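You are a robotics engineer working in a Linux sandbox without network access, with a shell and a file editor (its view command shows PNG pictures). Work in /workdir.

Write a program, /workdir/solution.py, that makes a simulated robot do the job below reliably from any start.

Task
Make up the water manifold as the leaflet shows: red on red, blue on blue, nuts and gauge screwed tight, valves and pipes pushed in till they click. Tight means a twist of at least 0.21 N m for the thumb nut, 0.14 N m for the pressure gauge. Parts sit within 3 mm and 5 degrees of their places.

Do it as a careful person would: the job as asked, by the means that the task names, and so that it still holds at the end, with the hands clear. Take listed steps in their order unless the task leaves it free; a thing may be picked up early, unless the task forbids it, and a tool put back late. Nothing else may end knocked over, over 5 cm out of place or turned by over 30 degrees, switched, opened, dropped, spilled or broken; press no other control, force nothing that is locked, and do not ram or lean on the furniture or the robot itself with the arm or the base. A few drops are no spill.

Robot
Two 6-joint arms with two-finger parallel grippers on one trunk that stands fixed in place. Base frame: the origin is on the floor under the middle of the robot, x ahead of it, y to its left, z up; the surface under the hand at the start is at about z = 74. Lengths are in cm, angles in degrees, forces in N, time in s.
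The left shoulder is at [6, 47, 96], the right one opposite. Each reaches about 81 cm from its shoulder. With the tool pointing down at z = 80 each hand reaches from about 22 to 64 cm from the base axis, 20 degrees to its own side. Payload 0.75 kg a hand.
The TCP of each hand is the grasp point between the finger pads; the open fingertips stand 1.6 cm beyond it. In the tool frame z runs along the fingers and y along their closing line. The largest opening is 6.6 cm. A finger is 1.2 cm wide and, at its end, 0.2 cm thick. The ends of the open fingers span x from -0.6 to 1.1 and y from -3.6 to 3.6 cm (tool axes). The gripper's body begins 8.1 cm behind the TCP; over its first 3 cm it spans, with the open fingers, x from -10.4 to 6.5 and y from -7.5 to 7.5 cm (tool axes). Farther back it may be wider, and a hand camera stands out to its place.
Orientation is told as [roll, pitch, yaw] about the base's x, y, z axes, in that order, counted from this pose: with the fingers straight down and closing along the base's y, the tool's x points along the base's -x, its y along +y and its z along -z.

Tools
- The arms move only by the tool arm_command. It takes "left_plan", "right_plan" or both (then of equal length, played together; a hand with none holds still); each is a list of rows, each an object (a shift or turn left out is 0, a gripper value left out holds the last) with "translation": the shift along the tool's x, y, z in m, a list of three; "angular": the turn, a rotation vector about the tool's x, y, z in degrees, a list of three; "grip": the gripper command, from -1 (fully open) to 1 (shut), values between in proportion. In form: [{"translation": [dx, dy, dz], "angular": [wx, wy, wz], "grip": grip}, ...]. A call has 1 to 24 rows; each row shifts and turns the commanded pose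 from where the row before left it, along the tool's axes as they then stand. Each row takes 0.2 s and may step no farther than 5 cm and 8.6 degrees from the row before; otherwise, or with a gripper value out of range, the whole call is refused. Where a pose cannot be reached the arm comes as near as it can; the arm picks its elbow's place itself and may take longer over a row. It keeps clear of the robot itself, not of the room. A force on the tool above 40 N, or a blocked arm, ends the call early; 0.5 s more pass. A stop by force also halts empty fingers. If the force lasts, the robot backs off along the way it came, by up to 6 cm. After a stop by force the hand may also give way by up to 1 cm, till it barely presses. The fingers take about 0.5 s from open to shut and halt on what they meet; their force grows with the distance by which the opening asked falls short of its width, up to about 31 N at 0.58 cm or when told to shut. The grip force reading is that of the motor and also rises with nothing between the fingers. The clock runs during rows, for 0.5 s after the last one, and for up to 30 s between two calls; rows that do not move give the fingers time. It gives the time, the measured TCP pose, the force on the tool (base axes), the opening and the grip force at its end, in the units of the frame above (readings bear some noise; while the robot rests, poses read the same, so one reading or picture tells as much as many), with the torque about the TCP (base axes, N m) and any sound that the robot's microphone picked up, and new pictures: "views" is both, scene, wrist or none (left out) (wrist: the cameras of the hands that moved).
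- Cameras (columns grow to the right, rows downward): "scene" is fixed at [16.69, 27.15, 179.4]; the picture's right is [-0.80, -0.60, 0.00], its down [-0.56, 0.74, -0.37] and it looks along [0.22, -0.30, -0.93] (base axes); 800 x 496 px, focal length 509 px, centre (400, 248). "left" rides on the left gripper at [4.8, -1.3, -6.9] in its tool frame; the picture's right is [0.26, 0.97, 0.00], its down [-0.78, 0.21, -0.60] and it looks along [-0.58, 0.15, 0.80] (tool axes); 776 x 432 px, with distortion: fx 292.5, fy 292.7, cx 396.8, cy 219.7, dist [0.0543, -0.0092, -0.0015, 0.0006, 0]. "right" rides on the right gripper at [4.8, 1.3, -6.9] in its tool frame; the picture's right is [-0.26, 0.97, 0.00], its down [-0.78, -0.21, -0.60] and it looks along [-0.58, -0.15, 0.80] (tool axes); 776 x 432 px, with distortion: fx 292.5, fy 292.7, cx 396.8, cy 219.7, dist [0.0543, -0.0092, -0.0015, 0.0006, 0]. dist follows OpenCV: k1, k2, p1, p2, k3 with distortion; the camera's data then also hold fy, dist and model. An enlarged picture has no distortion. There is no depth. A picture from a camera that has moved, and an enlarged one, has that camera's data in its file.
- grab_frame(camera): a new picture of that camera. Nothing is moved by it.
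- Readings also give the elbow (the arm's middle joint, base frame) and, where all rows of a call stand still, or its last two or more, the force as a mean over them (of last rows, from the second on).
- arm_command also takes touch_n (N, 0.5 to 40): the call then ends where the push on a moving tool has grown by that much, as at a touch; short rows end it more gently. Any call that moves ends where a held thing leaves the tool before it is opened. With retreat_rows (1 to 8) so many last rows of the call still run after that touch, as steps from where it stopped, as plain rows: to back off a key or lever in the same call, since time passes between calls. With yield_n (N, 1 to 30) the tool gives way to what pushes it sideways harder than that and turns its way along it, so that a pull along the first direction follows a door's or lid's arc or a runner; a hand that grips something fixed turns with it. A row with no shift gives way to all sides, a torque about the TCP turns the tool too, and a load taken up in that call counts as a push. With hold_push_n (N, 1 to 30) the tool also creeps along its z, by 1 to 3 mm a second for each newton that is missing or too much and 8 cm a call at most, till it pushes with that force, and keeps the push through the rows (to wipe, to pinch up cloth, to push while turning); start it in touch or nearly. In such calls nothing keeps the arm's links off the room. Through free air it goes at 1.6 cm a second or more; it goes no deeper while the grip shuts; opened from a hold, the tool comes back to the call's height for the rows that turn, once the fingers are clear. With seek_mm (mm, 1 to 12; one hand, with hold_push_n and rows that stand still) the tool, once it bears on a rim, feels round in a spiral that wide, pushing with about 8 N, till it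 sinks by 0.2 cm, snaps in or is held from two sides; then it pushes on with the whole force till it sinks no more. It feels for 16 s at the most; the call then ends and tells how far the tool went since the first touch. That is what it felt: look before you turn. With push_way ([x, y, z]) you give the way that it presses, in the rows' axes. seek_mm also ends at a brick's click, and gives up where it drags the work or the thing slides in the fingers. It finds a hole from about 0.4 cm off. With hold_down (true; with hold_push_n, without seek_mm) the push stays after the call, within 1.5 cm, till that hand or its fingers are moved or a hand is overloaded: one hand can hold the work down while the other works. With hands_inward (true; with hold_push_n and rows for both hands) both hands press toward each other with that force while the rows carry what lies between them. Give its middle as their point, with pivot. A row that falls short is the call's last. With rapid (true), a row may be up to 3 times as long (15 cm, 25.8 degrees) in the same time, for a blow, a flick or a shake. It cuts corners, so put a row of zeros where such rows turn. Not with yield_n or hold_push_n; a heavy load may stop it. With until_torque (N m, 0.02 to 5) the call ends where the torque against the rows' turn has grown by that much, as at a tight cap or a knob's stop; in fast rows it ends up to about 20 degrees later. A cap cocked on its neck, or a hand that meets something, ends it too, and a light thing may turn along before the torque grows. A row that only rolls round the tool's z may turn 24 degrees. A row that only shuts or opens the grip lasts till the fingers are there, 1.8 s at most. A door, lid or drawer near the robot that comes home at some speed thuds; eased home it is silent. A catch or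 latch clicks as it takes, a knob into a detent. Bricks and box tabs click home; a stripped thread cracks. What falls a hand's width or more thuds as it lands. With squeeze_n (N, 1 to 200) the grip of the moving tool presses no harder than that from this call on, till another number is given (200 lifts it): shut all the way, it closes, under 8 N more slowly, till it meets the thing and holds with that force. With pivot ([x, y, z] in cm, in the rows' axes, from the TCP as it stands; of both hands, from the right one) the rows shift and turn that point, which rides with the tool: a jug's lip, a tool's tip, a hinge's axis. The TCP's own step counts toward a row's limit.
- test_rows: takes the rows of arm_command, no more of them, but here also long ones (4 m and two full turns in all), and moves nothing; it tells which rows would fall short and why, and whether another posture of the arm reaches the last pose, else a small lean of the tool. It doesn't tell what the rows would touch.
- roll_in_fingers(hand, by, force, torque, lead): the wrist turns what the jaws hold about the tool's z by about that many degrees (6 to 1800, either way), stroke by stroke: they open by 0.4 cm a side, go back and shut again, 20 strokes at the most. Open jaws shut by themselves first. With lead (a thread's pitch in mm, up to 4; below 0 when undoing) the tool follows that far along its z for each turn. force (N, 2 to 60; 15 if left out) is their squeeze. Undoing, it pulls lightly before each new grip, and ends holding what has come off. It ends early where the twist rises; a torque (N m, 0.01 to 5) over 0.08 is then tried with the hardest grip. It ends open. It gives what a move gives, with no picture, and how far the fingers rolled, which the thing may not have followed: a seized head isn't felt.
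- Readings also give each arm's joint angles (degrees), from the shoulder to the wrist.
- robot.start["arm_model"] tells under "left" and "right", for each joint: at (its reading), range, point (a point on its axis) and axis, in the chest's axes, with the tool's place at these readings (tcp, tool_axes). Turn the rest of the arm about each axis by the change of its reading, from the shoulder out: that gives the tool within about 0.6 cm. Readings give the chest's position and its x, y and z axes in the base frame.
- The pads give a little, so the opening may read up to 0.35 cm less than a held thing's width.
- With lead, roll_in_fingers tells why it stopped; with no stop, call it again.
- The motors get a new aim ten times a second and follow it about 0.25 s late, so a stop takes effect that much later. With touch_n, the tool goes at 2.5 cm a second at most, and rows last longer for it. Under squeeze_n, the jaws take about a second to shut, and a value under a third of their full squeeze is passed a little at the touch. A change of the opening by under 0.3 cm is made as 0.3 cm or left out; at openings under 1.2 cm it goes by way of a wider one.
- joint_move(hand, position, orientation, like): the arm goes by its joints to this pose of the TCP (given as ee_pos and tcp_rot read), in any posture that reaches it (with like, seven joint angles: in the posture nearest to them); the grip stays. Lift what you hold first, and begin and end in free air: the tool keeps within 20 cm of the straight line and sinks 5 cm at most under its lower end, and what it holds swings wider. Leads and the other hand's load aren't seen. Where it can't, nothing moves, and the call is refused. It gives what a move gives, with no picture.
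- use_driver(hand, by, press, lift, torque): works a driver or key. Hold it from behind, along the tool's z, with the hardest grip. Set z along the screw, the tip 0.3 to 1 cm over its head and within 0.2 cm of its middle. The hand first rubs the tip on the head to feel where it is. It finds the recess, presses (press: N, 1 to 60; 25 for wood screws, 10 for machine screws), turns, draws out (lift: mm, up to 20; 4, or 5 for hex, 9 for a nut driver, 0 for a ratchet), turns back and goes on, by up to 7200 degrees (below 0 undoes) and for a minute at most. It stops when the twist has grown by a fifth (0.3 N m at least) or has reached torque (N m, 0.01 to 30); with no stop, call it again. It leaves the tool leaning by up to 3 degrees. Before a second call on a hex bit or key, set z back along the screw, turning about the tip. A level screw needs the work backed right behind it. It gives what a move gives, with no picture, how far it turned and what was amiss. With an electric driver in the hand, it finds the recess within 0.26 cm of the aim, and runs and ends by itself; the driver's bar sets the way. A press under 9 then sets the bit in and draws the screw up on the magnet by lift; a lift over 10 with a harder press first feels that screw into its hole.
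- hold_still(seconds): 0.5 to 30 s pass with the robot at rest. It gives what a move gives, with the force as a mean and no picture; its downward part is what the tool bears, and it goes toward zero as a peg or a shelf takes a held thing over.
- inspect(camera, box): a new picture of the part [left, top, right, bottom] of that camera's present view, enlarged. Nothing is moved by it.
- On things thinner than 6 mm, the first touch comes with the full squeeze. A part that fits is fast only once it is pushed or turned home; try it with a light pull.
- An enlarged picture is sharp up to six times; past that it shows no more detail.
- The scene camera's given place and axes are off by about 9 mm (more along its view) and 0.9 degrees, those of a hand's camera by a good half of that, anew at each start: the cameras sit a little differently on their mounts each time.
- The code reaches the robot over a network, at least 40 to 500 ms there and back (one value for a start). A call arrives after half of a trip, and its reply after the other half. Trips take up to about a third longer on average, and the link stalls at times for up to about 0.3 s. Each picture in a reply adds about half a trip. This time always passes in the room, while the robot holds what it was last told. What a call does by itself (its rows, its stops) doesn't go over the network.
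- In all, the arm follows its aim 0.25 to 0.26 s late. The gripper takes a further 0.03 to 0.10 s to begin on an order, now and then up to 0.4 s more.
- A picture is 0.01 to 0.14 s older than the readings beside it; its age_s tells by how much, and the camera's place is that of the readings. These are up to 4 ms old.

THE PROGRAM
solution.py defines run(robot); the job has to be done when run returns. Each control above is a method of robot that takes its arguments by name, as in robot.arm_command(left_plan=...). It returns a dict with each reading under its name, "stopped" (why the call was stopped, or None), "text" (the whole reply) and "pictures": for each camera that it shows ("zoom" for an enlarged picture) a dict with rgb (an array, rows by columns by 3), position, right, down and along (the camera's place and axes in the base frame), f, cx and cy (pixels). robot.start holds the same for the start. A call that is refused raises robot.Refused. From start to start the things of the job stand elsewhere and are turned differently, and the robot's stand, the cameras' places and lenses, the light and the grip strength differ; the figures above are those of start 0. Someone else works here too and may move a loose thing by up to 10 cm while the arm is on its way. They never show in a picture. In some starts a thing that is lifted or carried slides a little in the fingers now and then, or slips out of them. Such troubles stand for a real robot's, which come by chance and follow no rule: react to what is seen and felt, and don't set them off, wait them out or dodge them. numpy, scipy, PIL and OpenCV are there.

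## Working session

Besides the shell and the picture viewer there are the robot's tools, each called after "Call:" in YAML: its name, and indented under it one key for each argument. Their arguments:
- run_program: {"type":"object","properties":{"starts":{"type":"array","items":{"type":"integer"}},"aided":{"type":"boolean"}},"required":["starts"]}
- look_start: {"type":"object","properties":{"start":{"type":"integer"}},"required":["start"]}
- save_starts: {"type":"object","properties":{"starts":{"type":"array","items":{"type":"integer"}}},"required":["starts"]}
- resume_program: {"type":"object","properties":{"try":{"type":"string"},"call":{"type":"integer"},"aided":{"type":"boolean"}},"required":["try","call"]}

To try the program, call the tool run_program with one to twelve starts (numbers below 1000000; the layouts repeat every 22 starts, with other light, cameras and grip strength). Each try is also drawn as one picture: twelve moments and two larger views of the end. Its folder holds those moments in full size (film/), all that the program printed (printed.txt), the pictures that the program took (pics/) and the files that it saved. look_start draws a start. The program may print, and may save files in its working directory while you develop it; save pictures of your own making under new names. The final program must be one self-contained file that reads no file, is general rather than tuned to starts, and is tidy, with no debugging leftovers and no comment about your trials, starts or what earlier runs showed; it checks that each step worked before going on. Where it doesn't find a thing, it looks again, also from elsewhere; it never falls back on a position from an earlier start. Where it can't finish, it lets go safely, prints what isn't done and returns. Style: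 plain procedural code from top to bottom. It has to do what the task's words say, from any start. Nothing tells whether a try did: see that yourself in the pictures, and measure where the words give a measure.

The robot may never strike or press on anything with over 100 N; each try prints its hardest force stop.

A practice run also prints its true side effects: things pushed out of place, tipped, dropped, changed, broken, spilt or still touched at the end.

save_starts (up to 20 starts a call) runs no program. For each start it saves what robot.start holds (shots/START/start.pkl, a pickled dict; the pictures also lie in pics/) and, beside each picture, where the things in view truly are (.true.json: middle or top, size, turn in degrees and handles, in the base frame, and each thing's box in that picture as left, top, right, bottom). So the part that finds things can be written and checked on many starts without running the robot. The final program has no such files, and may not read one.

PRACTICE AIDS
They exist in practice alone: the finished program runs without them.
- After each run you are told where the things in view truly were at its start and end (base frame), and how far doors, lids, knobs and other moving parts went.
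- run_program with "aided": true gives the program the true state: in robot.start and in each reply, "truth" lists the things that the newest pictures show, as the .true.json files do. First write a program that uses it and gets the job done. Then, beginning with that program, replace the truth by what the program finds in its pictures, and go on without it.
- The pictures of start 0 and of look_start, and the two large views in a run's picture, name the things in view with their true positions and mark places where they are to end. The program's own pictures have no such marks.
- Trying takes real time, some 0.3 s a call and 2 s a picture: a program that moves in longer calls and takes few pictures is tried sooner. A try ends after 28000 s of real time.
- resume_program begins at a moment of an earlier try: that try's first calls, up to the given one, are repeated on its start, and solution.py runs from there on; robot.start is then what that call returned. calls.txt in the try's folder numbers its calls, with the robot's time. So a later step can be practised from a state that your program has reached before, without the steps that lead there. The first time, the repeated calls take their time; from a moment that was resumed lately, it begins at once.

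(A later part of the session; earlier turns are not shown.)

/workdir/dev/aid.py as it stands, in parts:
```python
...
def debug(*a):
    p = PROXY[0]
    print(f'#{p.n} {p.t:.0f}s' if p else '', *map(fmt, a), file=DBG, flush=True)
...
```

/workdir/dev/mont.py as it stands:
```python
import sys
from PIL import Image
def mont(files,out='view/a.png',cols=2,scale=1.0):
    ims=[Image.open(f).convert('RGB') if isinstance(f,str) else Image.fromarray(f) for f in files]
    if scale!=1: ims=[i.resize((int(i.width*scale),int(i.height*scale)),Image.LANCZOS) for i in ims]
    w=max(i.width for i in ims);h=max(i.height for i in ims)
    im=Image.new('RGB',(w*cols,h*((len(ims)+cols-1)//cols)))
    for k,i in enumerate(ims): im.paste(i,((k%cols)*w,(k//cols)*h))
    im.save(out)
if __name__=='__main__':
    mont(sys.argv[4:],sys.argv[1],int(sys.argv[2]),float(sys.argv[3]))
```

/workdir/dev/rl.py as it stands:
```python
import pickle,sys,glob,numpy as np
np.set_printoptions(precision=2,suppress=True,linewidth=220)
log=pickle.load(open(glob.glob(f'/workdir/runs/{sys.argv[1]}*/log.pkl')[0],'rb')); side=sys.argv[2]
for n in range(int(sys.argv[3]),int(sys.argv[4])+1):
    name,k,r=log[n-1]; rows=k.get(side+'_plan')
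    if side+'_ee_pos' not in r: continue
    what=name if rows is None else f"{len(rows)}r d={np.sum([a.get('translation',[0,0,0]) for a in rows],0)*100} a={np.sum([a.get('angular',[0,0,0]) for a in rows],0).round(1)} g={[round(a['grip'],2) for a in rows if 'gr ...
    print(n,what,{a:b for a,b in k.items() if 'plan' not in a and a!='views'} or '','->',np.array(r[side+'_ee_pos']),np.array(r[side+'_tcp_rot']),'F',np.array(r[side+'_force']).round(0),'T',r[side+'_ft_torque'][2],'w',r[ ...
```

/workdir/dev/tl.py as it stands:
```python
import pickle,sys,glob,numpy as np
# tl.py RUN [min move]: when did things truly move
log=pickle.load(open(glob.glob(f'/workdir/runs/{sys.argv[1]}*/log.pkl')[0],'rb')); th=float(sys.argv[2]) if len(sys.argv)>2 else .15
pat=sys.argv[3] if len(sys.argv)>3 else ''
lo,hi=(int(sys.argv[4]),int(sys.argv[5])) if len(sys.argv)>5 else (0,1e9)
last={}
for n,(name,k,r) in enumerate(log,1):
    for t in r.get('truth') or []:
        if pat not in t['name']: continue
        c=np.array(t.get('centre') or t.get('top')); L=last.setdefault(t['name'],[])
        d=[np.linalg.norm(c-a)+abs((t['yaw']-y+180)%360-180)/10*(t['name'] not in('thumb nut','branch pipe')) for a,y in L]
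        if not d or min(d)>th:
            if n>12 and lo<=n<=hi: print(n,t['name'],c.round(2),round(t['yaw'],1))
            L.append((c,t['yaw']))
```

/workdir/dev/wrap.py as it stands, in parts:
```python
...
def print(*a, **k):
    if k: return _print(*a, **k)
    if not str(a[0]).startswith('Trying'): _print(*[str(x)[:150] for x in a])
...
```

View /workdir/view/a.png

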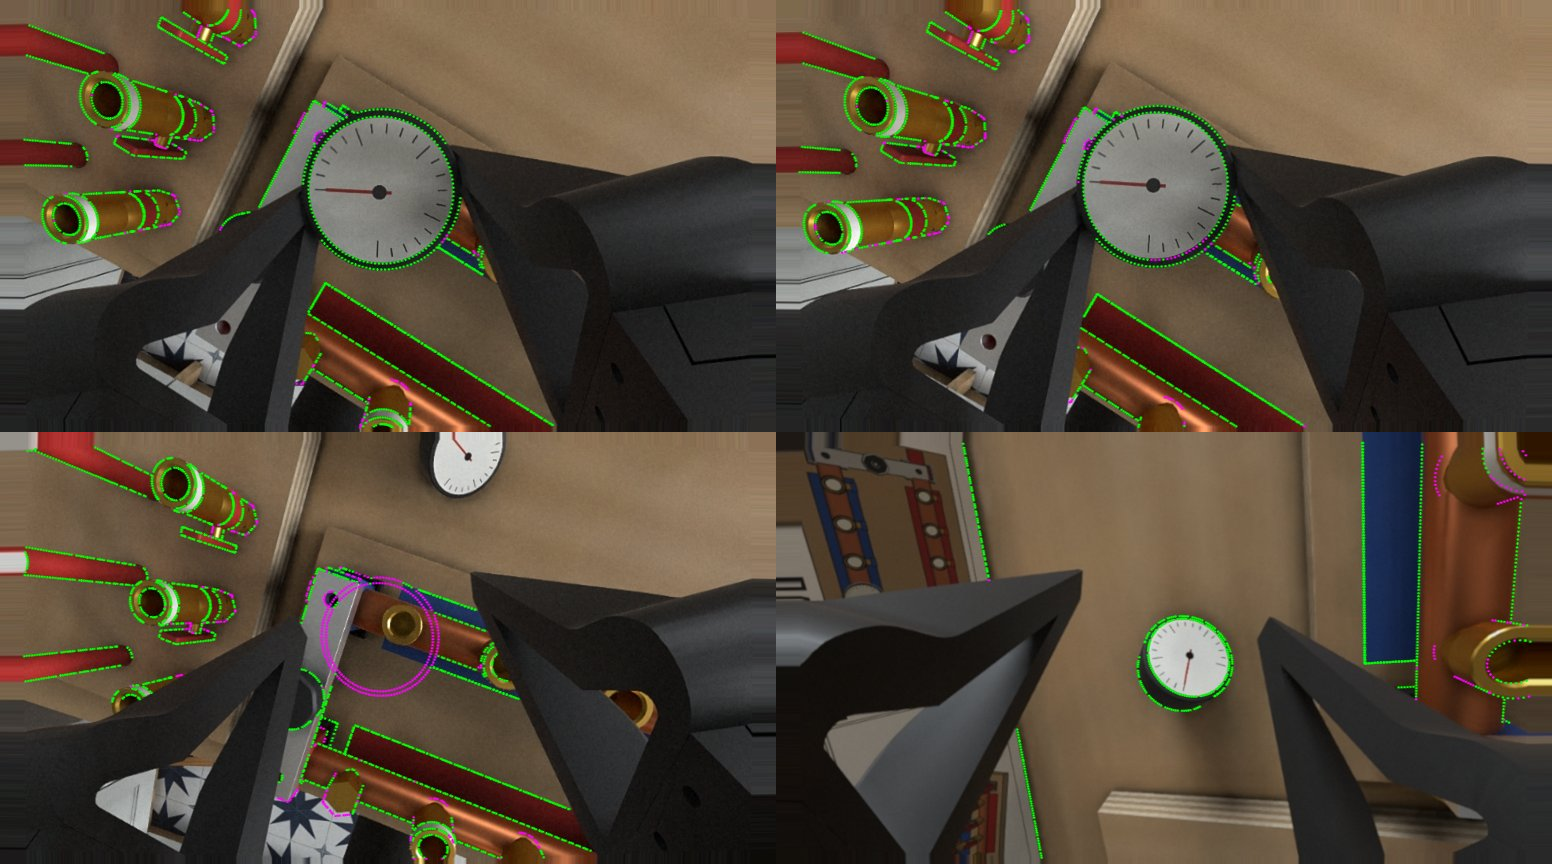

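```bash
cd /workdir && cat > dev/dl.sh <<'E'
#!/bin/bash
# dl.sh RUN lo hi [grep -v pattern]
awk -v a=$2 -v b=$3 '{n=substr($1,2)+0} n>=a && n<=b' /workdir/runs/$1/debug.txt | grep -Ev "  lag| check |${4:-XXXX}" | cut -c1-170
E
chmod +x dev/dl.sh; grep '==' runs/025_start37/debug.txt | cut -c1-150 | sed -n '1,200p' | awk '{n=substr($1,2)+0} n>=230 && n<=440'; dev/dl.sh 025_start37 340 363 'look |focus board'
```

```text
#253 486s == put bar False [ 0.01  0.02 -0.03  0.08  0.05 -0.55]
#253 486s == route nut right 16.37 [ 63.99 -21.04  76.4 ] lean 30.00
#286 551s == rested nut [ 0.01  0.    0.83 -0.    0.    0.  ]
#286 551s == route nut right 1.82 [37.91 -4.18 82.13] lean 0.00
#350 726s == arm_command stopped: stopped in row 19 (right hand): the torque grew by the amount asked; the commanded pose is now the measured one hear
#356 733s == put nut True [ 0.04  0.04  0.23 -0.14 -0.02 -0.  ]
#356 733s == route nut left 15.21 [63.18 39.65 76.4 ] lean 10.00
#363 754s == SETBACK the nut is not where it was
#378 766s == survey; lost []
#378 766s == route nut left 19.79 [57.53 34.99 77.51] lean 16.47
#389 793s == SETBACK the fingers missed the nut
#404 805s == survey; lost []
#404 805s == SETBACK no way to carry the nut was found
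#414 805s == survey; lost []
#414 805s == SETBACK no way to carry the nut was found
#424 805s == survey; lost []
#424 805s == SETBACK no way to carry the nut was found
#434 805s == survey; lost []
#434 805s == SETBACK no way to carry the nut was found
#340 689s   focus nut 98 0.93 [ 0.01  0.   -0.02  0.05  0.    0.  ]
#340 689s centring, left 0.33 [ 0.08  0.06  0.25 -0.76 -0.23  0.  ]
#342 699s stroke 6 False -49.84 [-0.06 -0.2   0.81] 3.04 [-0.45, 0.48, 0.0]
#343 706s stroke 6 False 49.60 [-0.27 -0.1   0.78] 3.04 [-0.2, -0.14, 0.01]
#344 712s stroke 6 False 149.87 [-0.43 -0.03  0.78] 3.04 [0.1, 0.02, 0.12]
#347 717s   focus nut 97 1.00 [ 0.01 -0.01 -0.11  0.01 -0.02 -0.  ]
#347 717s centring, left 0.15 [ 0.04  0.26  0.5  -1.29  0.5   0.01]
#348 719s   settle 0.13 [ 0.03  0.13  0.   -0.29 -0.04 -0.05]
#350 726s == arm_command stopped: stopped in row 19 (right hand): the torque grew by the amount asked; the commanded pose is now the measured one heard: None
#350 726s stroke 7 True -75.79 [-0.03 -0.06  0.63] 2.88 [-0.06, 0.17, -0.17]
#351 727s twist 0.28 -75.79 2.50 2.88
#352 728s twist 0.37 -75.37 2.59 2.88
#353 729s twist 0.39 -74.49 2.62 2.88
#356 733s   focus nut 76 0.99 [ 0.04 -0.04  0.23 -0.01  0.14 -0.  ]
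#356 733s == put nut True [ 0.04  0.04  0.23 -0.14 -0.02 -0.  ]
#356 733s == route nut left 15.21 [63.18 39.65 76.4 ] lean 10.00
#362 752s   focus nut 110 0.00 [ 0.  0.  0. -0.  0.  0.]
#363 754s   focus nut 110 0.00 [-0.  0.  0. -0.  0. -0.]
#363 754s == SETBACK the nut is not where it was
```

```bash
cd /workdir && dev/dl.sh 025_start39 228 300 'look |focus board|settle|aim'; echo; dev/dl.sh 025_start40 270 294 'look |focus board|settle|aim'
```

```text
#228 438s held 216 1.00 [-0.   -0.    0.   -0.12 -0.02 -0.03]
#230 440s held 221 1.00 [-0.   -0.    0.01  0.   -0.08 -0.02]
#231 442s lower to 1.80 at 1.81 [ 0.04  0.03  0.01  0.12 -0.15  0.12] [ 0.    1.26  0.27 -0.25 -0.09  0.39]
#232 442s held 222 1.00 [-0.    0.   -0.    0.06  0.04  0.01]
#234 446s lower to -0.50 at 0.04 [ 0.07  0.    0.54  0.11 -0.31 -0.08] [ 0.07  1.88  0.46 -0.39 -0.77  0.37]
#237 450s   focus bar 229 0.93 [0.   0.   0.09 0.04 0.18 0.11]
#237 450s == put bar False [-0.    0.    0.09 -0.18  0.    0.11]
#237 450s == route nut right 15.33 [ 60.23 -21.13  76.4 ] lean 20.00
#243 468s   focus nut 74 0.00 [ 0.05 -0.05  0.   -0.   -0.    0.01]
#244 469s   focus nut 74 0.00 [ 0.04 -0.03  0.   -0.   -0.    0.  ]
#244 469s == SETBACK the nut is not where it was
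#259 481s trial nut True None 6.48 8.68 1.00 [ 56.05 -19.36  77.65] [0.02 0.93 0.37]
#259 481s == survey; lost []
#259 481s == route nut right 26.89 [ 56.05 -19.36  77.65] lean 31.13
#263 500s   focus nut 78 0.47 [ 0.12  0.06 -0.09  3.65  4.01  0.21]
#264 501s   focus nut 88 0.89 [-0.01 -0.   -0.64 13.31 12.86  4.34]
#268 506s   focus nut 91 0.64 [ 0.05 -0.02 -0.05  1.22  1.11  0.37]
#269 508s == route nut right 18.86 [ 56.21 -19.32  76.86] lean 12.75
#273 519s   focus nut 77 0.79 [-0.11  0.06 -0.11  0.5   2.06 -0.08]
#277 524s   focus nut 79 0.43 [-0.29  0.29  0.   -0.6   0.18 -0.33]
#278 524s   focus nut 79 0.62 [ 0.2  -0.25 -0.17 -5.22 -6.74  1.34]
#280 527s gripped 2.87 [ 0.03 -0.05 -0.14  0.1  -0.05  0.11]
#282 530s held 56 0.36 [-0.06 -0.   -0.06  0.01  0.28  0.01]
#282 530s held 67 0.46 [-0.43 -0.1   0.99 -0.13 -0.29  0.41]
#284 536s held 65 0.42 [ 0.   -0.02 -0.06  0.15  0.37 -0.07]
#284 536s held 60 0.48 [-0.2  -0.09 -0.09  1.61 10.45 -1.55]
#286 538s held 67 0.43 [ 0.05  0.   -0.01 -0.09 -2.19  0.02]
#286 538s held 63 0.49 [ 0.   -0.01 -0.04 -0.54  0.68 -0.55]
#287 540s held 67 0.43 [ 0.05 -0.   -0.01 -0.07 -1.54  0.05]
#287 540s held 58 0.52 [ 0.15  0.04 -0.07 -0.49 -3.54 -0.47]
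#289 542s held 63 0.49 [-0.05 -0.01  0.03 -0.    0.16  0.04]
#290 544s lower to 0.60 at 0.66 [-0.02 -0.05  0.06 -0.25  0.05 -0.16] [-0.05  1.36  0.57  0.43 -0.62 -0.56]
#291 545s held 63 0.46 [ 0.   -0.01  0.01 -0.02 -0.12  0.07]
#291 545s sunk 0.77
#295 550s   focus nut 76 0.11 [ 0.14  0.68 -0.02 -0.   -0.   -0.  ]
#296 552s   focus nut 69 0.16 [-0.81  0.88 -0.01 -0.   -0.    0.  ]
#296 552s == SETBACK the nut is not where it was

#274 499s held 179 0.92 [-0.02 -0.02  0.05  2.86 -0.55  0.42]
#279 505s lower to 1.80 at 1.72 [-0.09 -0.19 -0.09 -0.11  0.25  0.11] [ 0.24  1.32 -0.03  0.06 -0.24  0.07]
#280 506s held 126 1.00 [ 0.02  0.02 -0.06 -2.79  0.8  -0.41]
#282 510s lower to -0.50 at -0.06 [ 0.02  0.03  0.45 -0.03 -0.09  0.09] [ 0.18  1.61  0.6   0.2  -0.77 -0.32]
#285 513s   focus bar 202 0.90 [ 0.05 -0.04 -0.13 -0.68 -0.21 -0.02]
#285 513s == put bar False [ 0.03  0.06 -0.13  0.32 -0.64 -0.02]
#285 513s == route nut left 15.17 [62.9 35.  76.4] lean 10.00
#291 532s   focus nut 100 0.00 [0. 0. 0. 0. 0. 0.]
#292 533s   focus nut 101 0.00 [ 0.  0. -0. -0. -0. -0.]
#292 533s == SETBACK the nut is not where it was
```

```bash
cd /workdir && python dev/mont.py view/a.png 3 0.66 runs/025_start37/v0{362,382,387}.jpg runs/025_start39/v0{243,264,278,282,291,295}.jpg runs/025_start40/v0291.jpg 2>&1 | tail -3; ls runs/025_start37/v03[6-9]*; dev/dl.sh 025_start37 363 404 'look |focus board'; python dev/tl.py 025_start37 0.3 nut 300 404;  python dev/tl.py 025_start39 0.3 nut 200 340; python dev/tl.py 025_start40 0.3 nut 200 340
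```

```text
runs/025_start37/v0362.jpg
runs/025_start37/v0363.jpg
runs/025_start37/v0382.jpg
runs/025_start37/v0386.jpg
runs/025_start37/v0387.jpg
#363 754s   focus nut 110 0.00 [-0.  0.  0. -0.  0. -0.]
#363 754s == SETBACK the nut is not where it was
#378 766s trial nut True None 5.43 7.68 1.00 [57.53 34.99 77.51] [0.02 0.88 0.47]
#378 766s == survey; lost []
#378 766s == route nut left 19.79 [57.53 34.99 77.51] lean 16.47
#382 783s   focus nut 107 0.68 [-0.01  0.02 -0.04  0.03 -1.32  1.23]
#383 785s   settle 0.23 [-0.07  0.18 -0.32  0.08  0.59 -0.01]
#384 786s   settle 0.11 [ 0.07  0.08 -0.04 -0.09 -0.01  0.15]
#386 789s   focus nut 83 0.35 [-0.66 -0.22 -0.07 -0.24  2.42 -0.28]
#387 790s   focus nut 83 0.60 [-0.19 -0.2  -0.44 -3.09  5.25 -4.89]
#388 791s   settle 0.06 [-0.05 -0.    0.05 -0.15 -0.26 -0.16]
#389 793s gripped 2.48 [-0.14  0.04 -0.11 -0.02  0.33 -0.34]
#389 793s == SETBACK the fingers missed the nut
#404 805s trial nut True None 6.32 8.32 1.00 [81.41 49.98 75.21] [0.05 0.91 0.41]
#404 805s == survey; lost []
#404 805s == SETBACK no way to carry the nut was found
360 thumb nut [57.8 36.2 77.2] -94.0
389 thumb nut [58.4 35.8 77.4] -101.0
391 thumb nut [61.1 36.3 81.5] -18.0
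392 thumb nut [82.1 50.9 74.8] 136.0
324 thumb nut [58.8 42.9 78.5] -101.0
326 thumb nut [32.4 -1.5 86.9] 176.0
329 thumb nut [32.5 -1.7 84.8] 176.0
332 thumb nut [32.7 -2.  84.1] 176.0
334 thumb nut [32.5 -1.7 83.7] 176.0
339 thumb nut [32.4 -1.7 82.9] 176.0
289 thumb nut [57.5 37.1 77.2] -87.0
290 thumb nut [56.1 37.7 77.2] -87.0
322 thumb nut [56.  37.6 78.9] -84.0
324 thumb nut [40.8 14.  86.7] -64.0
326 thumb nut [40.8 14.2 85. ] -64.0
329 thumb nut [40.8 14.2 83.8] -63.0
331 thumb nut [40.8 14.2 83. ] -63.0
```

View /workdir/view/a.png

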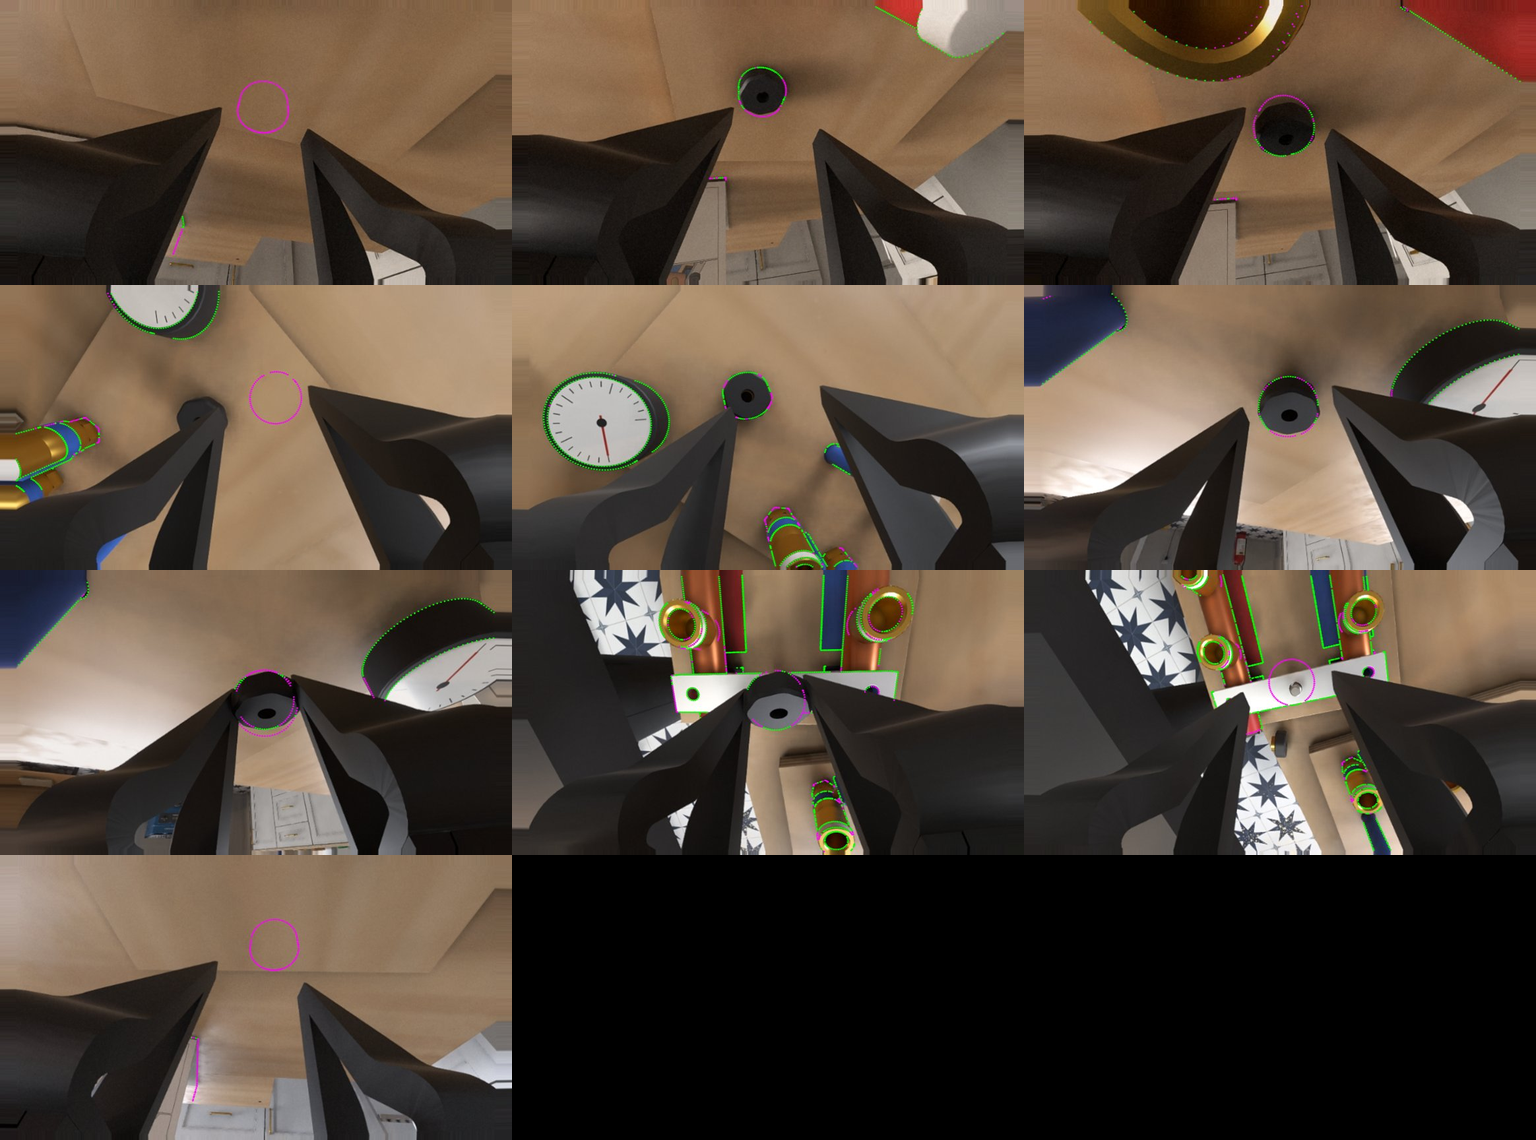

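```bash
cd /workdir && grep '==' runs/025_start35/debug.txt | cut -c1-170 | head -40; dev/dl.sh 025_start35 110 150 'look |settle' | head -60; python dev/tl.py 025_start35 0.8 board 100 200
```

```text
#12 6s == survey; lost []
#32 85s == slide? [50.07 -4.28] 8.81 here 1195.31 ('left', 1, 112, array([36.97, -0.27]), 100)
#32 85s == route red valve left 0.57 [47.7  19.47 74.  ] lean 0.00
#57 159s == rested red valve [ 0.14 -0.09  0.    0.07 -0.83 -0.37]
#57 159s == slide? [50.07 -4.28] 8.81 here 1184.51 ('left', 1, 112, array([36.97, -0.27]), 100)
#57 159s == route red valve left 15.29 [33.85 21.28 75.7 ] lean 34.14
#83 206s == rested red valve [0.1  0.15 0.   0.36 0.11 0.02]
#83 206s == slide? [50.07 -4.28] 8.81 here 1180.93 ('left', 1, 112, array([36.97, -0.27]), 100)
#98 234s == slide? [53.08  1.35] -18.75 here 1311.90 ('left', 1, 111, array([36.97, -0.27]), 100)
#117 263s == slide? [41.75  2.  ] 6.98 here 419.18 ('right', 0, 105, array([36.97, -0.27]), 100)
#130 296s == arm_command stopped: stopped in row 7 (right hand): the held thing left the tool; the commanded pose is now the measured one heard: None
#132 298s == SETBACK the board is not where it was
#147 311s == survey; lost []
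#147 311s == slide? [41.89  1.03] 9.65 here 416.19 ('right', 0, 109, array([37.19, -0.43]), 100)
#158 358s == arm_command stopped: stopped in row 5 (right hand): the force on the tool passed its limit at 46 N (the readings are from after the stop); the commanded pose
#164 367s == slide? [41.4   0.94] 10.05 here 417.53 ('right', 0, 114, array([37.19, -0.43]), 100)
#177 387s == arm_command stopped: stopped in row 5 (right hand): the force on the tool passed its limit at 44 N (the readings are from after the stop); the commanded pose
#183 395s == slide? [41.33  0.87] 10.38 here 418.86 ('right', 0, 114, array([37.19, -0.43]), 100)
#193 411s == arm_command stopped: stopped in row 5 (right hand): the force on the tool passed its limit at 43 N (the readings are from after the stop); the commanded pose
#199 420s == slide? [41.35  0.83] 10.42 here 418.81 ('right', 0, 114, array([37.19, -0.43]), 100)
#210 436s == arm_command stopped: stopped in row 5 (right hand): the force on the tool passed its limit at 42 N (the readings are from after the stop); the commanded pose
#216 445s == slide? [41.31  0.78] 10.66 here 419.61 ('right', 0, 112, array([37.19, -0.43]), 100)
#226 461s == arm_command stopped: stopped in row 5 (right hand): the force on the tool passed its limit at 40 N (the readings are from after the stop); the commanded pose
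#232 470s == slide? [41.29  0.75] 10.62 here 419.78 ('right', 0, 114, array([37.19, -0.43]), 100)
#243 487s == arm_command stopped: stopped in row 5 (right hand): the force on the tool passed its limit at 45 N (the readings are from after the stop); the commanded pose
#249 496s == slide? [41.31  0.75] 10.69 here 419.87 ('right', 0, 113, array([37.19, -0.43]), 100)
#259 512s == arm_command stopped: stopped in row 5 (right hand): the force on the tool passed its limit at 46 N (the readings are from after the stop); the commanded pose
#265 520s == slide? [41.29  0.74] 10.78 here 420.28 ('right', 0, 113, array([37.19, -0.43]), 100)
#275 536s == arm_command stopped: stopped in row 5 (right hand): the force on the tool passed its limit at 41 N (the readings are from after the stop); the commanded pose
#281 545s == slide? [41.26  0.69] 10.95 here 420.93 ('right', 0, 114, array([37.19, -0.43]), 100)
#293 563s == arm_command stopped: stopped in row 5 (right hand): the force on the tool passed its limit at 41 N (the readings are from after the stop); the commanded pose
#299 571s == slide? [41.24  0.65] 11.00 here 421.35 ('right', 0, 112, array([37.19, -0.43]), 100)
#310 588s == arm_command stopped: stopped in row 5 (right hand): the force on the tool passed its limit at 47 N (the readings are from after the stop); the commanded pose
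#316 597s == slide? [41.23  0.63] 11.05 here 421.52 ('right', 0, 114, array([37.19, -0.43]), 100)
#327 614s == arm_command stopped: stopped in row 5 (right hand): the force on the tool passed its limit at 45 N (the readings are from after the stop); the commanded pose
#333 622s == slide? [41.21  0.62] 11.13 here 421.92 ('right', 0, 114, array([37.19, -0.43]), 100)
#344 639s == arm_command stopped: stopped in row 5 (right hand): the force on the tool passed its limit at 41 N (the readings are from after the stop); the commanded pose
#350 648s == slide? [41.21  0.6 ] 11.18 here 422.01 ('right', 0, 112, array([37.19, -0.43]), 100)
#361 665s == arm_command stopped: stopped in row 5 (right hand): the force on the tool passed its limit at 49 N (the readings are from after the stop); the commanded pose
#367 674s == slide? [41.19  0.54] 11.39 here 422.75 ('right', 0, 112, array([37.19, -0.43]), 100)
#111 254s   focus board 459 0.68 [-0.02  0.    0.    0.    0.   -0.2 ]
#111 254s   dragged [ 0.26  0.06  0.    0.    0.   -0.08] [-0.25 -1.39  0.67 -0.38 -0.24  0.22]
#111 254s drag [44.72  6.04] -10.08 slip [ 0.03  0.16  0.    0.    0.   -0.06] 3 3 3.10 [4.28]
#113 258s   focus board 485 0.92 [-0.77  0.63  0.   -0.    0.   -7.4 ]
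#113 258s   dragged [-1.41  1.01  0.   -0.    0.   -8.03] [ 0.33  0.84 -0.49 -0.31 -0.91  0.05]
#113 258s drag [41.8   1.99] 6.97 slip [ 0.05 -2.28  0.    0.    0.    7.47] 3 3 3.12 [1.77]
#117 263s   focus board 437 0.97 [-0.06  0.01 -0.    0.   -0.    0.01]
#117 263s == slide? [41.75  2.  ] 6.98 here 419.18 ('right', 0, 105, array([36.97, -0.27]), 100)
#123 284s   focus board 446 0.94 [ 0.04 -0.17  0.    0.    0.    0.25]
#127 290s   focus board 390 0.91 [-0.01  0.01  0.    0.    0.   -0.06]
#129 293s gripped 3.10 [-0.01  0.16  0.05  0.28 -0.09  0.06]
#129 293s drag [41.77  1.84] 7.16 slip [0.02 0.18 0.   0.   0.   0.06] 3 3 3.10 [1.71]
#130 296s == arm_command stopped: stopped in row 7 (right hand): the held thing left the tool; the commanded pose is now the measured one heard: None
#131 296s   focus board 210 0.00 [ 0. -0.  0.  0. -0.  0.]
#132 298s   focus board 225 0.00 [-0.91 -0.14  0.   -0.   -0.   -4.44]
#132 298s == SETBACK the board is not where it was
#147 311s == survey; lost []
#147 311s == slide? [41.89  1.03] 9.65 here 416.19 ('right', 0, 109, array([37.19, -0.43]), 100)
108 manifold backboard [51.2  3.5 78.3] -20.0
110 manifold backboard [46.3  4.9 78.3] -10.0
112 manifold backboard [43.4  1.  78.3] 7.0
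130 manifold backboard [43.   0.4 78.2] 9.0
```

```bash
cd /workdir && python dev/rl.py 025_start35 right 127 133 -j | cut -c1-200; python dev/rl.py 025_start35 right 156 160 -j | cut -c1-200;  python dev/rl.py 025_start35 left 109 113 -j | cut -c1-200; ls runs/025_start35/film; ls runs/025_start35/v01[0-6]*; python dev/mont.py view/a.png 2 1 runs/025_start35/v0{113,127,131,159}.jpg
```

```text
127 1r d=[-0.  0.  0.] a=[-0. -0. -0.] g=[]  -> [31.26 -6.75 78.17] [ -1.4  -0.6 -86.8] F [-3. -4.  5.] T 0.04 w 4.4 J [ 57.6  39.    0.   86.4   1.   55.7 143.8]
128 2r d=[ 0.62  0.35 -0.21] a=[-0.5  1.  -0.1] g=[]  -> [31.47 -6.33 78.2 ] [ -1.    0.2 -86.8] F [ -8. -11.   4.] T 0.01 w 4.4 J [ 57.6  39.3   0.   85.9   1.2  55.2 143.6]
129 1r d=[-0. -0.  0.] a=[-0. -0. -0.] g=[1.0] {'squeeze_n': 200} -> [31.41 -6.26 78.19] [ -1.1   0.3 -86.8] F [-12. -15.   5.] T -0.09 w 3.1 J [ 57.6  39.3   0.   85.8   1.4  55.2 143.6]
130 7r d=[-7.57  4.06 -0.06] a=[  0.3  -0.4 -17.8] g=[]  -> [ 36.75 -12.92  78.02] [ -1.3   0.6 -69.3] F [-4. -4. -1.] T -0.03 w 0.0 J [ 47.5  36.5   0.   91.8   1.5  52.5 115.8]
131 1r d=[0. 0. 0.] a=[ 0. -0. -0.] g=[]  -> [ 36.75 -12.92  78.02] [ -1.3   0.6 -69.3] F [-4. -5.  0.] T -0.01 w 0.0 J [ 47.5  36.5   0.   91.8   1.5  52.5 115.8]
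132 1r d=[0. 0. 0.] a=[ 0. -0. -0.] g=[]  -> [ 36.75 -12.92  78.02] [ -1.3   0.6 -69.3] F [-5. -4.  0.] T -0.02 w 0.0 J [ 47.5  36.5   0.   91.8   1.5  52.5 115.8]
133 2r d=[0. 0. 0.] a=[-0.  0.  0.] g=[]  -> [ 36.75 -12.92  78.02] [ -1.3   0.6 -69.3] F [-4. -5. -2.] T -0.02 w 0.0 J [ 47.5  36.5   0.   91.8   1.5  52.5 115.8]
156 1r d=[-0.  0.  0.] a=[0. 0. 0.] g=[]  -> [31.2  -7.08 78.32] [ 0.9  0.2 95.3] F [2. 4. 5.] T -0.07 w 4.46 J [ 57.5  38.1   0.   87.9   0.8  54.7 -38.3]
157 1r d=[-0.  0.  0.] a=[0. 0. 0.] g=[1.0] {'squeeze_n': 200} -> [31.24 -7.09 78.29] [ 1.1 -0.1 95.4] F [-4. -4.  5.] T -0.03 w 3.1 J [ 57.3  38.1   0.   88.    1.1  54.5 -38.7]
158 7r d=[ 5.45 -9.63 -0.2 ] a=[  0.3  -0.1 -21.1] g=[]  -> [31.25 -7.58 77.97] [  4.   -1.  108.1] F [ 6. 11.  2.] T -0.38 w 3.45 J [ 56.   38.9   0.   87.3   3.9  56.4 -54.4]
159 1r d=[ 0. -0.  0.] a=[ 0. -0.  0.] g=[]  -> [31.25 -7.57 77.96] [  3.9  -1.1 107.9] F [ 6. 10.  1.] T -0.37 w 3.42 J [ 56.   38.8   0.   87.5   3.8  56.2 -54.2]
160 1r d=[ 0. -0.  0.] a=[ 0. -0.  0.] g=[]  -> [31.25 -7.57 77.96] [  3.9  -1.1 107.9] F [ 6. 11.  1.] T -0.38 w 3.42 J [ 56.   38.8   0.   87.5   3.8  56.2 -54.2]
109 1r d=[0. 0. 0.] a=[ 0. -0. -0.] g=[]  -> [41.22 13.39 78.12] [   0.9  -11.5 -111. ] F [ 16. -14. -11.] T 0.03 w 3.1 J [ 39.3  38.1   0.   89.3  14.1  49.  -80.6]
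110 7r d=[-2.86 -6.2   0.47] a=[-1.5  0.  -9.7] g=[]  -> [34.83 12.99 78.18] [   0.7  -11.1 -101.3] F [ 13. -12. -11.] T -0.06 w 3.1 J [ 45.8  31.    0.  103.1  13.7  39.9 -65.5]
111 1r d=[-0.  0.  0.] a=[0. 0. 0.] g=[]  -> [34.83 12.99 78.18] [   0.7  -11.1 -101.3] F [ 14. -11. -10.] T -0.04 w 3.1 J [ 45.8  31.    0.  103.1  13.7  39.9 -65.5]
112 7r d=[-10.36  -3.87   3.82] a=[ -2.2   1.7 -25. ] g=[]  -> [30.53  2.73 77.61] [ -0.9  -9.2 -76.9] F [-12.  18.   3.] T -0.1 w 3.14 J [ 59.6  39.5   0.   87.5   5.   44.6 -20.7]
113 1r d=[ 0. -0.  0.] a=[ 0.  0. -0.] g=[]  -> [30.52  2.68 77.59] [ -0.9  -9.3 -76.8] F [-10.  16.   3.] T -0.11 w 3.12 J [ 59.7  39.6   0.   87.4   5.1  44.6 -20.6]
00_0s.png
01_71s.png
02_141s.png
03_225s.png
04_311s.png
05_499s.png
06_686s.png
07_971s.png
08_1102s.png
09_1275s.png
10_1449s.png
11_1665s.png
runs/025_start35/v0101.jpg
runs/025_start35/v0105.jpg
runs/025_start35/v0109.jpg
runs/025_start35/v0111.jpg
runs/025_start35/v0113.jpg
runs/025_start35/v0117.jpg
runs/025_start35/v0123.jpg
runs/025_start35/v0127.jpg
runs/025_start35/v0131.jpg
runs/025_start35/v0132.jpg
runs/025_start35/v0151.jpg
runs/025_start35/v0153.jpg
runs/025_start35/v0156.jpg
runs/025_start35/v0159.jpg
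runs/025_start35/v0160.jpg
runs/025_start35/v0164.jpg
runs/025_start35/v0167.jpg
```

View /workdir/view/a.png

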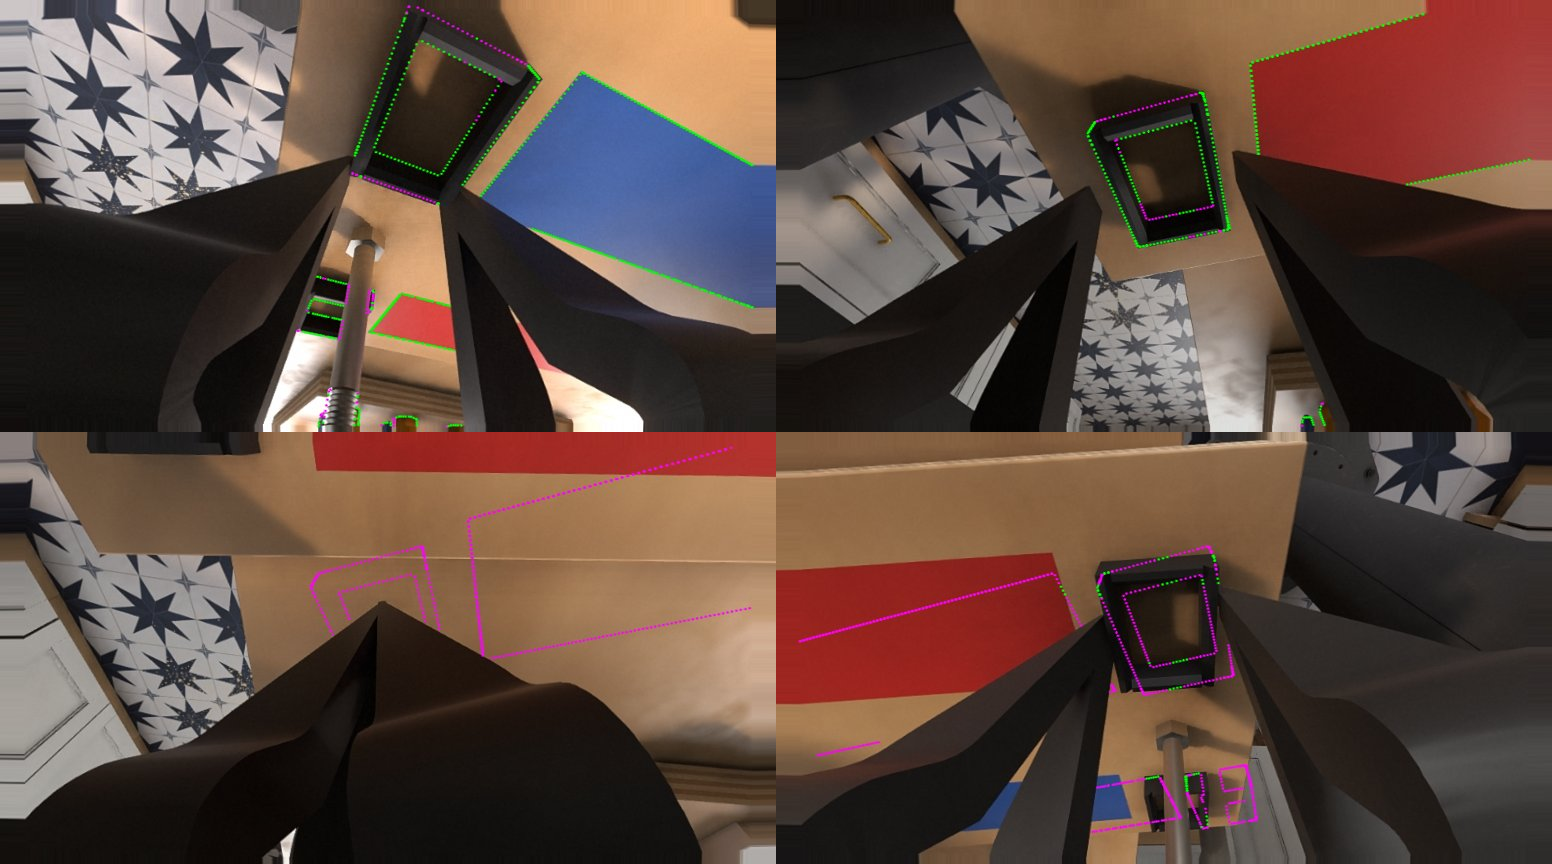

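```bash
cd /workdir && ls runs/025_start35/pics | grep scene | head; python dev/mont.py view/a.png 2 1 runs/025_start35/film/04_311s.png runs/025_start35/film/05_499s.png; python - <<'E'
import pickle
log=pickle.load(open('/workdir/runs/025_start35/log.pkl','rb'))
for n in (109,111,113,117,127,129,130,131,138,158,159,164,177,183):
    for t in log[n-1][2].get('truth') or []:
        if 'board' in t['name']: print(n,t)
print(log[157][2]['text'][:1500])
E
```

```text
000_scene.json
000_scene.png
004_scene.json
004_scene.png
164_scene.json
164_scene.png
604_scene.json
604_scene.png
646_scene.json
646_scene.png
109 {'name': 'manifold backboard', 'centre': [51.2, 3.5, 78.3], 'size': [33.0, 20.0, 8.7], 'yaw': -20.0, 'tilt': 0, 'foot_top_z': [74.0, 82.7]}
111 {'name': 'manifold backboard', 'centre': [46.3, 4.9, 78.3], 'size': [33.0, 20.0, 8.7], 'yaw': -10.0, 'tilt': 0, 'foot_top_z': [74.0, 82.7]}
113 {'name': 'manifold backboard', 'centre': [43.3, 0.9, 78.3], 'size': [33.0, 20.0, 8.7], 'yaw': 7.0, 'tilt': 0, 'foot_top_z': [73.8, 82.7]}
117 {'name': 'manifold backboard', 'centre': [43.3, 0.9, 78.2], 'size': [33.0, 20.0, 8.7], 'yaw': 7.0, 'tilt': 0, 'foot_top_z': [73.8, 82.7]}
127 {'name': 'manifold backboard', 'centre': [43.3, 0.9, 78.2], 'size': [33.0, 20.0, 8.7], 'yaw': 7.0, 'tilt': 0, 'foot_top_z': [73.8, 82.7]}
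129 {'name': 'manifold backboard', 'centre': [43.3, 0.9, 78.2], 'size': [33.0, 20.0, 8.7], 'yaw': 7.0, 'tilt': 0, 'foot_top_z': [73.8, 82.7]}
130 {'name': 'manifold backboard', 'centre': [43.0, 0.4, 78.2], 'size': [33.0, 20.0, 8.7], 'yaw': 9.0, 'tilt': 0, 'foot_top_z': [73.8, 82.7]}
131 {'name': 'manifold backboard', 'centre': [43.0, 0.4, 78.2], 'size': [33.0, 20.0, 8.7], 'yaw': 9.0, 'tilt': 0, 'foot_top_z': [73.8, 82.7]}
138 {'name': 'manifold backboard', 'centre': [43.0, 0.4, 78.2], 'size': [33.0, 20.0, 8.7], 'yaw': 9.0, 'tilt': 0, 'foot_top_z': [73.8, 82.7]}
158 {'name': 'manifold backboard', 'centre': [42.8, 0.2, 78.2], 'size': [33.0, 20.0, 8.7], 'yaw': 10.0, 'tilt': 0, 'foot_top_z': [73.7, 82.8]}
159 {'name': 'manifold backboard', 'centre': [42.8, 0.2, 78.2], 'size': [33.0, 20.0, 8.7], 'yaw': 10.0, 'tilt': 0, 'foot_top_z': [73.7, 82.8]}
164 {'name': 'manifold backboard', 'centre': [42.8, 0.2, 78.2], 'size': [33.0, 20.0, 8.7], 'yaw': 10.0, 'tilt': 0, 'foot_top_z': [73.7, 82.8]}
177 {'name': 'manifold backboard', 'centre': [42.8, 0.1, 78.2], 'size': [33.0, 20.0, 8.7], 'yaw': 10.0, 'tilt': 0, 'foot_top_z': [73.7, 82.8]}
183 {'name': 'manifold backboard', 'centre': [42.8, 0.1, 78.2], 'size': [33.0, 20.0, 8.7], 'yaw': 10.0, 'tilt': 0, 'foot_top_z': [73.7, 82.8]}
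time_s: 358.5
left_ee_pos: [16.9, 61.17, 101.05]
left_tcp_rot: [-2.3, -2.9, 57.7]
left_force: [0.8, 1.7, 2.2]
left_ft_torque: [-0.31, 0.16, -0.01]
left_gripper_width: 4.52
left_grasp_force: 0.0
left_joint angles: [-55.0, -36.5, 0.0, 131.6, 2.2, 81.9, 2.4]
left_elbow: [-1.5, 36.32, 123.71]
right_ee_pos: [31.25, -7.58, 77.97]
right_tcp_rot: [4.0, -1.0, 108.1]
right_force: [5.5, 11.2, 2.1]
right_ft_torque: [-0.21, 0.12, -0.38]
right_gripper_width: 3.45
right_grasp_force: 32.7
right_joint angles: [56.0, 38.9, 0.0, 87.3, 3.9, 56.4, -54.4]
right_elbow: [19.1, -27.51, 115.6]
right joints allow a turn about the tool's z of: [230.0, -120.0]
chest position: [-0.0, -0.01, 96.01]
chest axes: [[1.0, 0.0, 0.0001], [0.0, 1.0, 0.0], [-0.0001, 0.0, 1.0]]
stops so far: 1, the hardest at 46 N
stopped in row 5 (right hand): the force on the tool passed its limit at 46 N (the readings are from after the stop); the commanded pose is now the measured one
```

View /workdir/view/a.png

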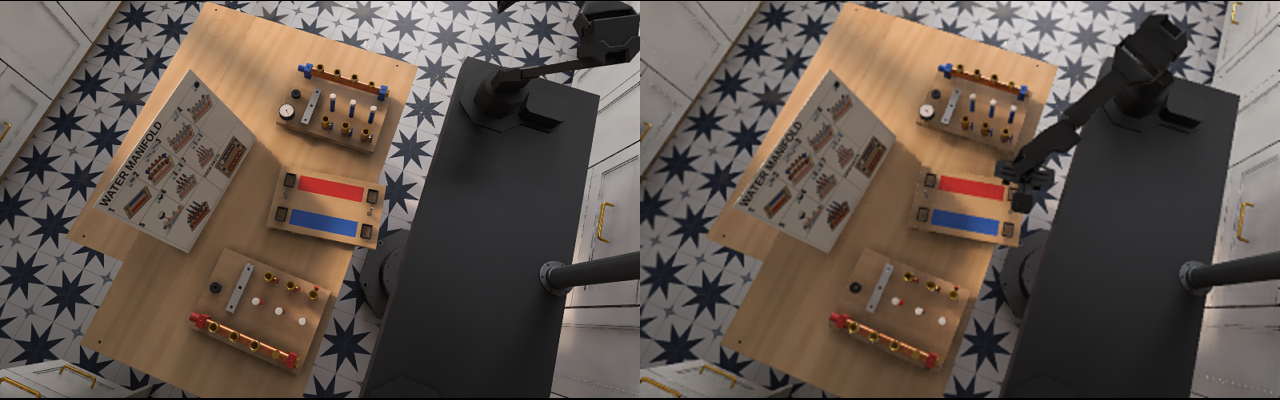

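```bash
cd /workdir && grep '==' runs/025_start41/debug.txt | cut -c1-170 | head -12; echo; grep '==' runs/025_start45/debug.txt | cut -c1-170 | head -22; dev/dl.sh 025_start45 12 12 | grep trial | head; dev/dl.sh 025_start45 33 45;  python dev/mont.py view/a.png 2 1.2 runs/025_start41/film/1[1]*.png runs/025_start45/film/00*.png runs/025_start45/film/11*.png runs/025_start50/film/11*.png
```

```text
#12 6s == survey; lost []
#32 80s == slide? [54.36  0.36] -175.11 here 1329.98 ('left', 2, 198, array([42.41,  5.69]), -90)
#32 80s == route red valve left 0.57 [44.8  25.52 74.  ] lean 0.00
#57 147s == rested red valve [ 0.09 -0.07  0.   -0.   -0.31  0.28]
#57 147s == slide? [54.36  0.36] -175.11 here 1330.13 ('left', 2, 198, array([42.41,  5.69]), -90)
#57 147s == SETBACK the red valve is in the way of the board
#72 161s == survey; lost []
#72 161s == slide? [54.35  0.37] -175.16 here 1330.44 ('left', 2, 200, array([42.36,  5.7 ]), -90)
#72 161s == SETBACK the red valve is in the way of the board
#82 161s == survey; lost []
#82 161s == slide? [54.34  0.37] -175.17 here 1258.77 ('left', 2, 199, array([42.32,  5.7 ]), -90)
#82 161s == SETBACK the red valve is in the way of the board

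#12 6s == survey; lost []
#32 80s == slide? [41.4   8.35] -0.21 here 567.86 ('left', 1, 134, array([33.32,  5.99]), -100)
#32 80s == route blue valve right 35.96 [ 31.91 -12.51  75.28] lean 17.84
#45 130s == SETBACK the fingers did not get round the blue valve
#47 132s == arm_command stopped: stopped in row 1 (right hand): the force on the tool passed its limit at 48 N (the readings are from after the stop); the commanded pose 
#60 142s == survey; lost []
#60 142s == slide? [41.42  8.3 ] -0.04 here 568.51 ('left', 1, 138, array([33.38,  5.99]), -100)
#60 142s == route blue valve right 39.97 [ 31.11 -11.05  75.69] lean 14.75
#88 216s == rested blue valve [-0.06  0.34  0.06  0.29 -0.11  1.71]
#88 216s == route blue valve right 6.41 [ 37.12 -21.71  77.69] lean 50.32
#119 266s == rested blue valve [ 0.13 -0.15  0.    0.27 -0.67 -0.2 ]
#119 266s == slide? [41.42  8.3 ] -0.04 here 525.19 ('left', 1, 137, array([33.38,  5.99]), -100)
#119 266s == route red valve left 49.33 [28.71 22.97 75.32] lean 17.54
#146 340s == rested red valve [ 0.32 -0.34  0.1  -1.69 -2.06 -0.49]
#146 340s == route red valve left 7.02 [46.57 16.19 77.48] lean 41.93
#177 394s == rested red valve [ 0.07  0.1   0.    0.52 -0.42  0.05]
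#177 394s == slide? [41.42  8.3 ] -0.04 here 527.35 ('left', 1, 138, array([33.38,  5.99]), -100)
#177 394s == route blue valve right 51.80 [ 35.1  -10.08  75.37] lean 1.68
#211 464s == rested blue valve [ 0.1   0.18  0.29  0.95 -1.4  -2.59]
#211 464s == route blue valve right 13.58 [37.63 -9.5  75.39] lean 42.91
#242 516s == rested blue valve [ 0.04 -0.03  0.    0.47 -0.6  -1.92]
#242 516s == slide? [41.42  8.3 ] -0.04 here 526.52 ('left', 1, 137, array([33.38,  5.99]), -100)
#12 6s trial board True None 309.83 198.10 0.93 [41.55  7.76 74.  ] [0. 0. 1.]
#12 6s trial blue tray True None 100.29 289.99 0.48 [ 44.29 -34.69  74.  ] [0. 0. 1.]
#12 6s trial red tray True None 63.22 162.65 0.50 [44.8  45.45 74.  ] [0. 0. 1.]
#12 6s trial leaflet True None 478.67 1324.80 0.58 [67.36  7.35 74.  ] [0. 0. 1.]
#12 6s trial blue valve True None 14.89 21.70 0.86 [ 35.02 -10.03  75.36] [ 0.97  0.25 -0.02]
#12 6s trial blue valve True None 13.67 20.88 0.88 [46.05 -7.5  75.47] [ 0.95  0.32 -0.04]
#12 6s trial blue valve True None 11.65 22.55 0.78 [ 31.91 -12.51  75.28] [0.98 0.21 0.  ]
#12 6s trial red valve True None 11.52 20.00 0.78 [43.93 24.34 75.41] [ 0.96  0.29 -0.03]
#12 6s trial red valve True None 11.31 18.96 0.73 [28.72 23.04 75.32] [ 0.97  0.23 -0.02]
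#36 120s look 894 0.64 [-0.04  0.25 -0.18 -0.27 -0.04  0.09]
#36 120s   focus valve 302 0.60 [ 0.07  0.23  0.11 -6.49  0.27  1.87]
#37 121s look 865 0.65 [-0.03  0.03  0.04 -0.02  0.05  0.04]
#37 121s   focus valve 288 0.62 [-0.04  0.09  0.11 -2.5   0.28  0.29]
#38 122s   settle 0.19 [-0.03 -0.17 -0.14 -0.31  0.01 -0.26]
#39 123s   settle 0.09 [ 0.07  0.04 -0.04 -0.03 -0.14 -0.28]
#41 126s look 847 0.63 [-0.03  0.06 -0.06 -0.19  0.15  0.02]
#41 126s   focus valve 350 0.71 [-0.01  0.02 -0.   -2.76  0.49  2.46]
#42 127s   settle 0.57 [ 0.14  0.38  0.98  1.03 -0.28  0.38]
#43 128s   settle 0.58 [ 0.15  0.4   0.96  1.02 -0.28  0.48]
#44 129s   settle 0.58 [ 0.15  0.4   0.95  1.02 -0.28  0.48]
#45 130s   settle 0.58 [ 0.15  0.41  0.94  0.92 -0.27  0.48]
#45 130s == SETBACK the fingers did not get round the blue valve
```

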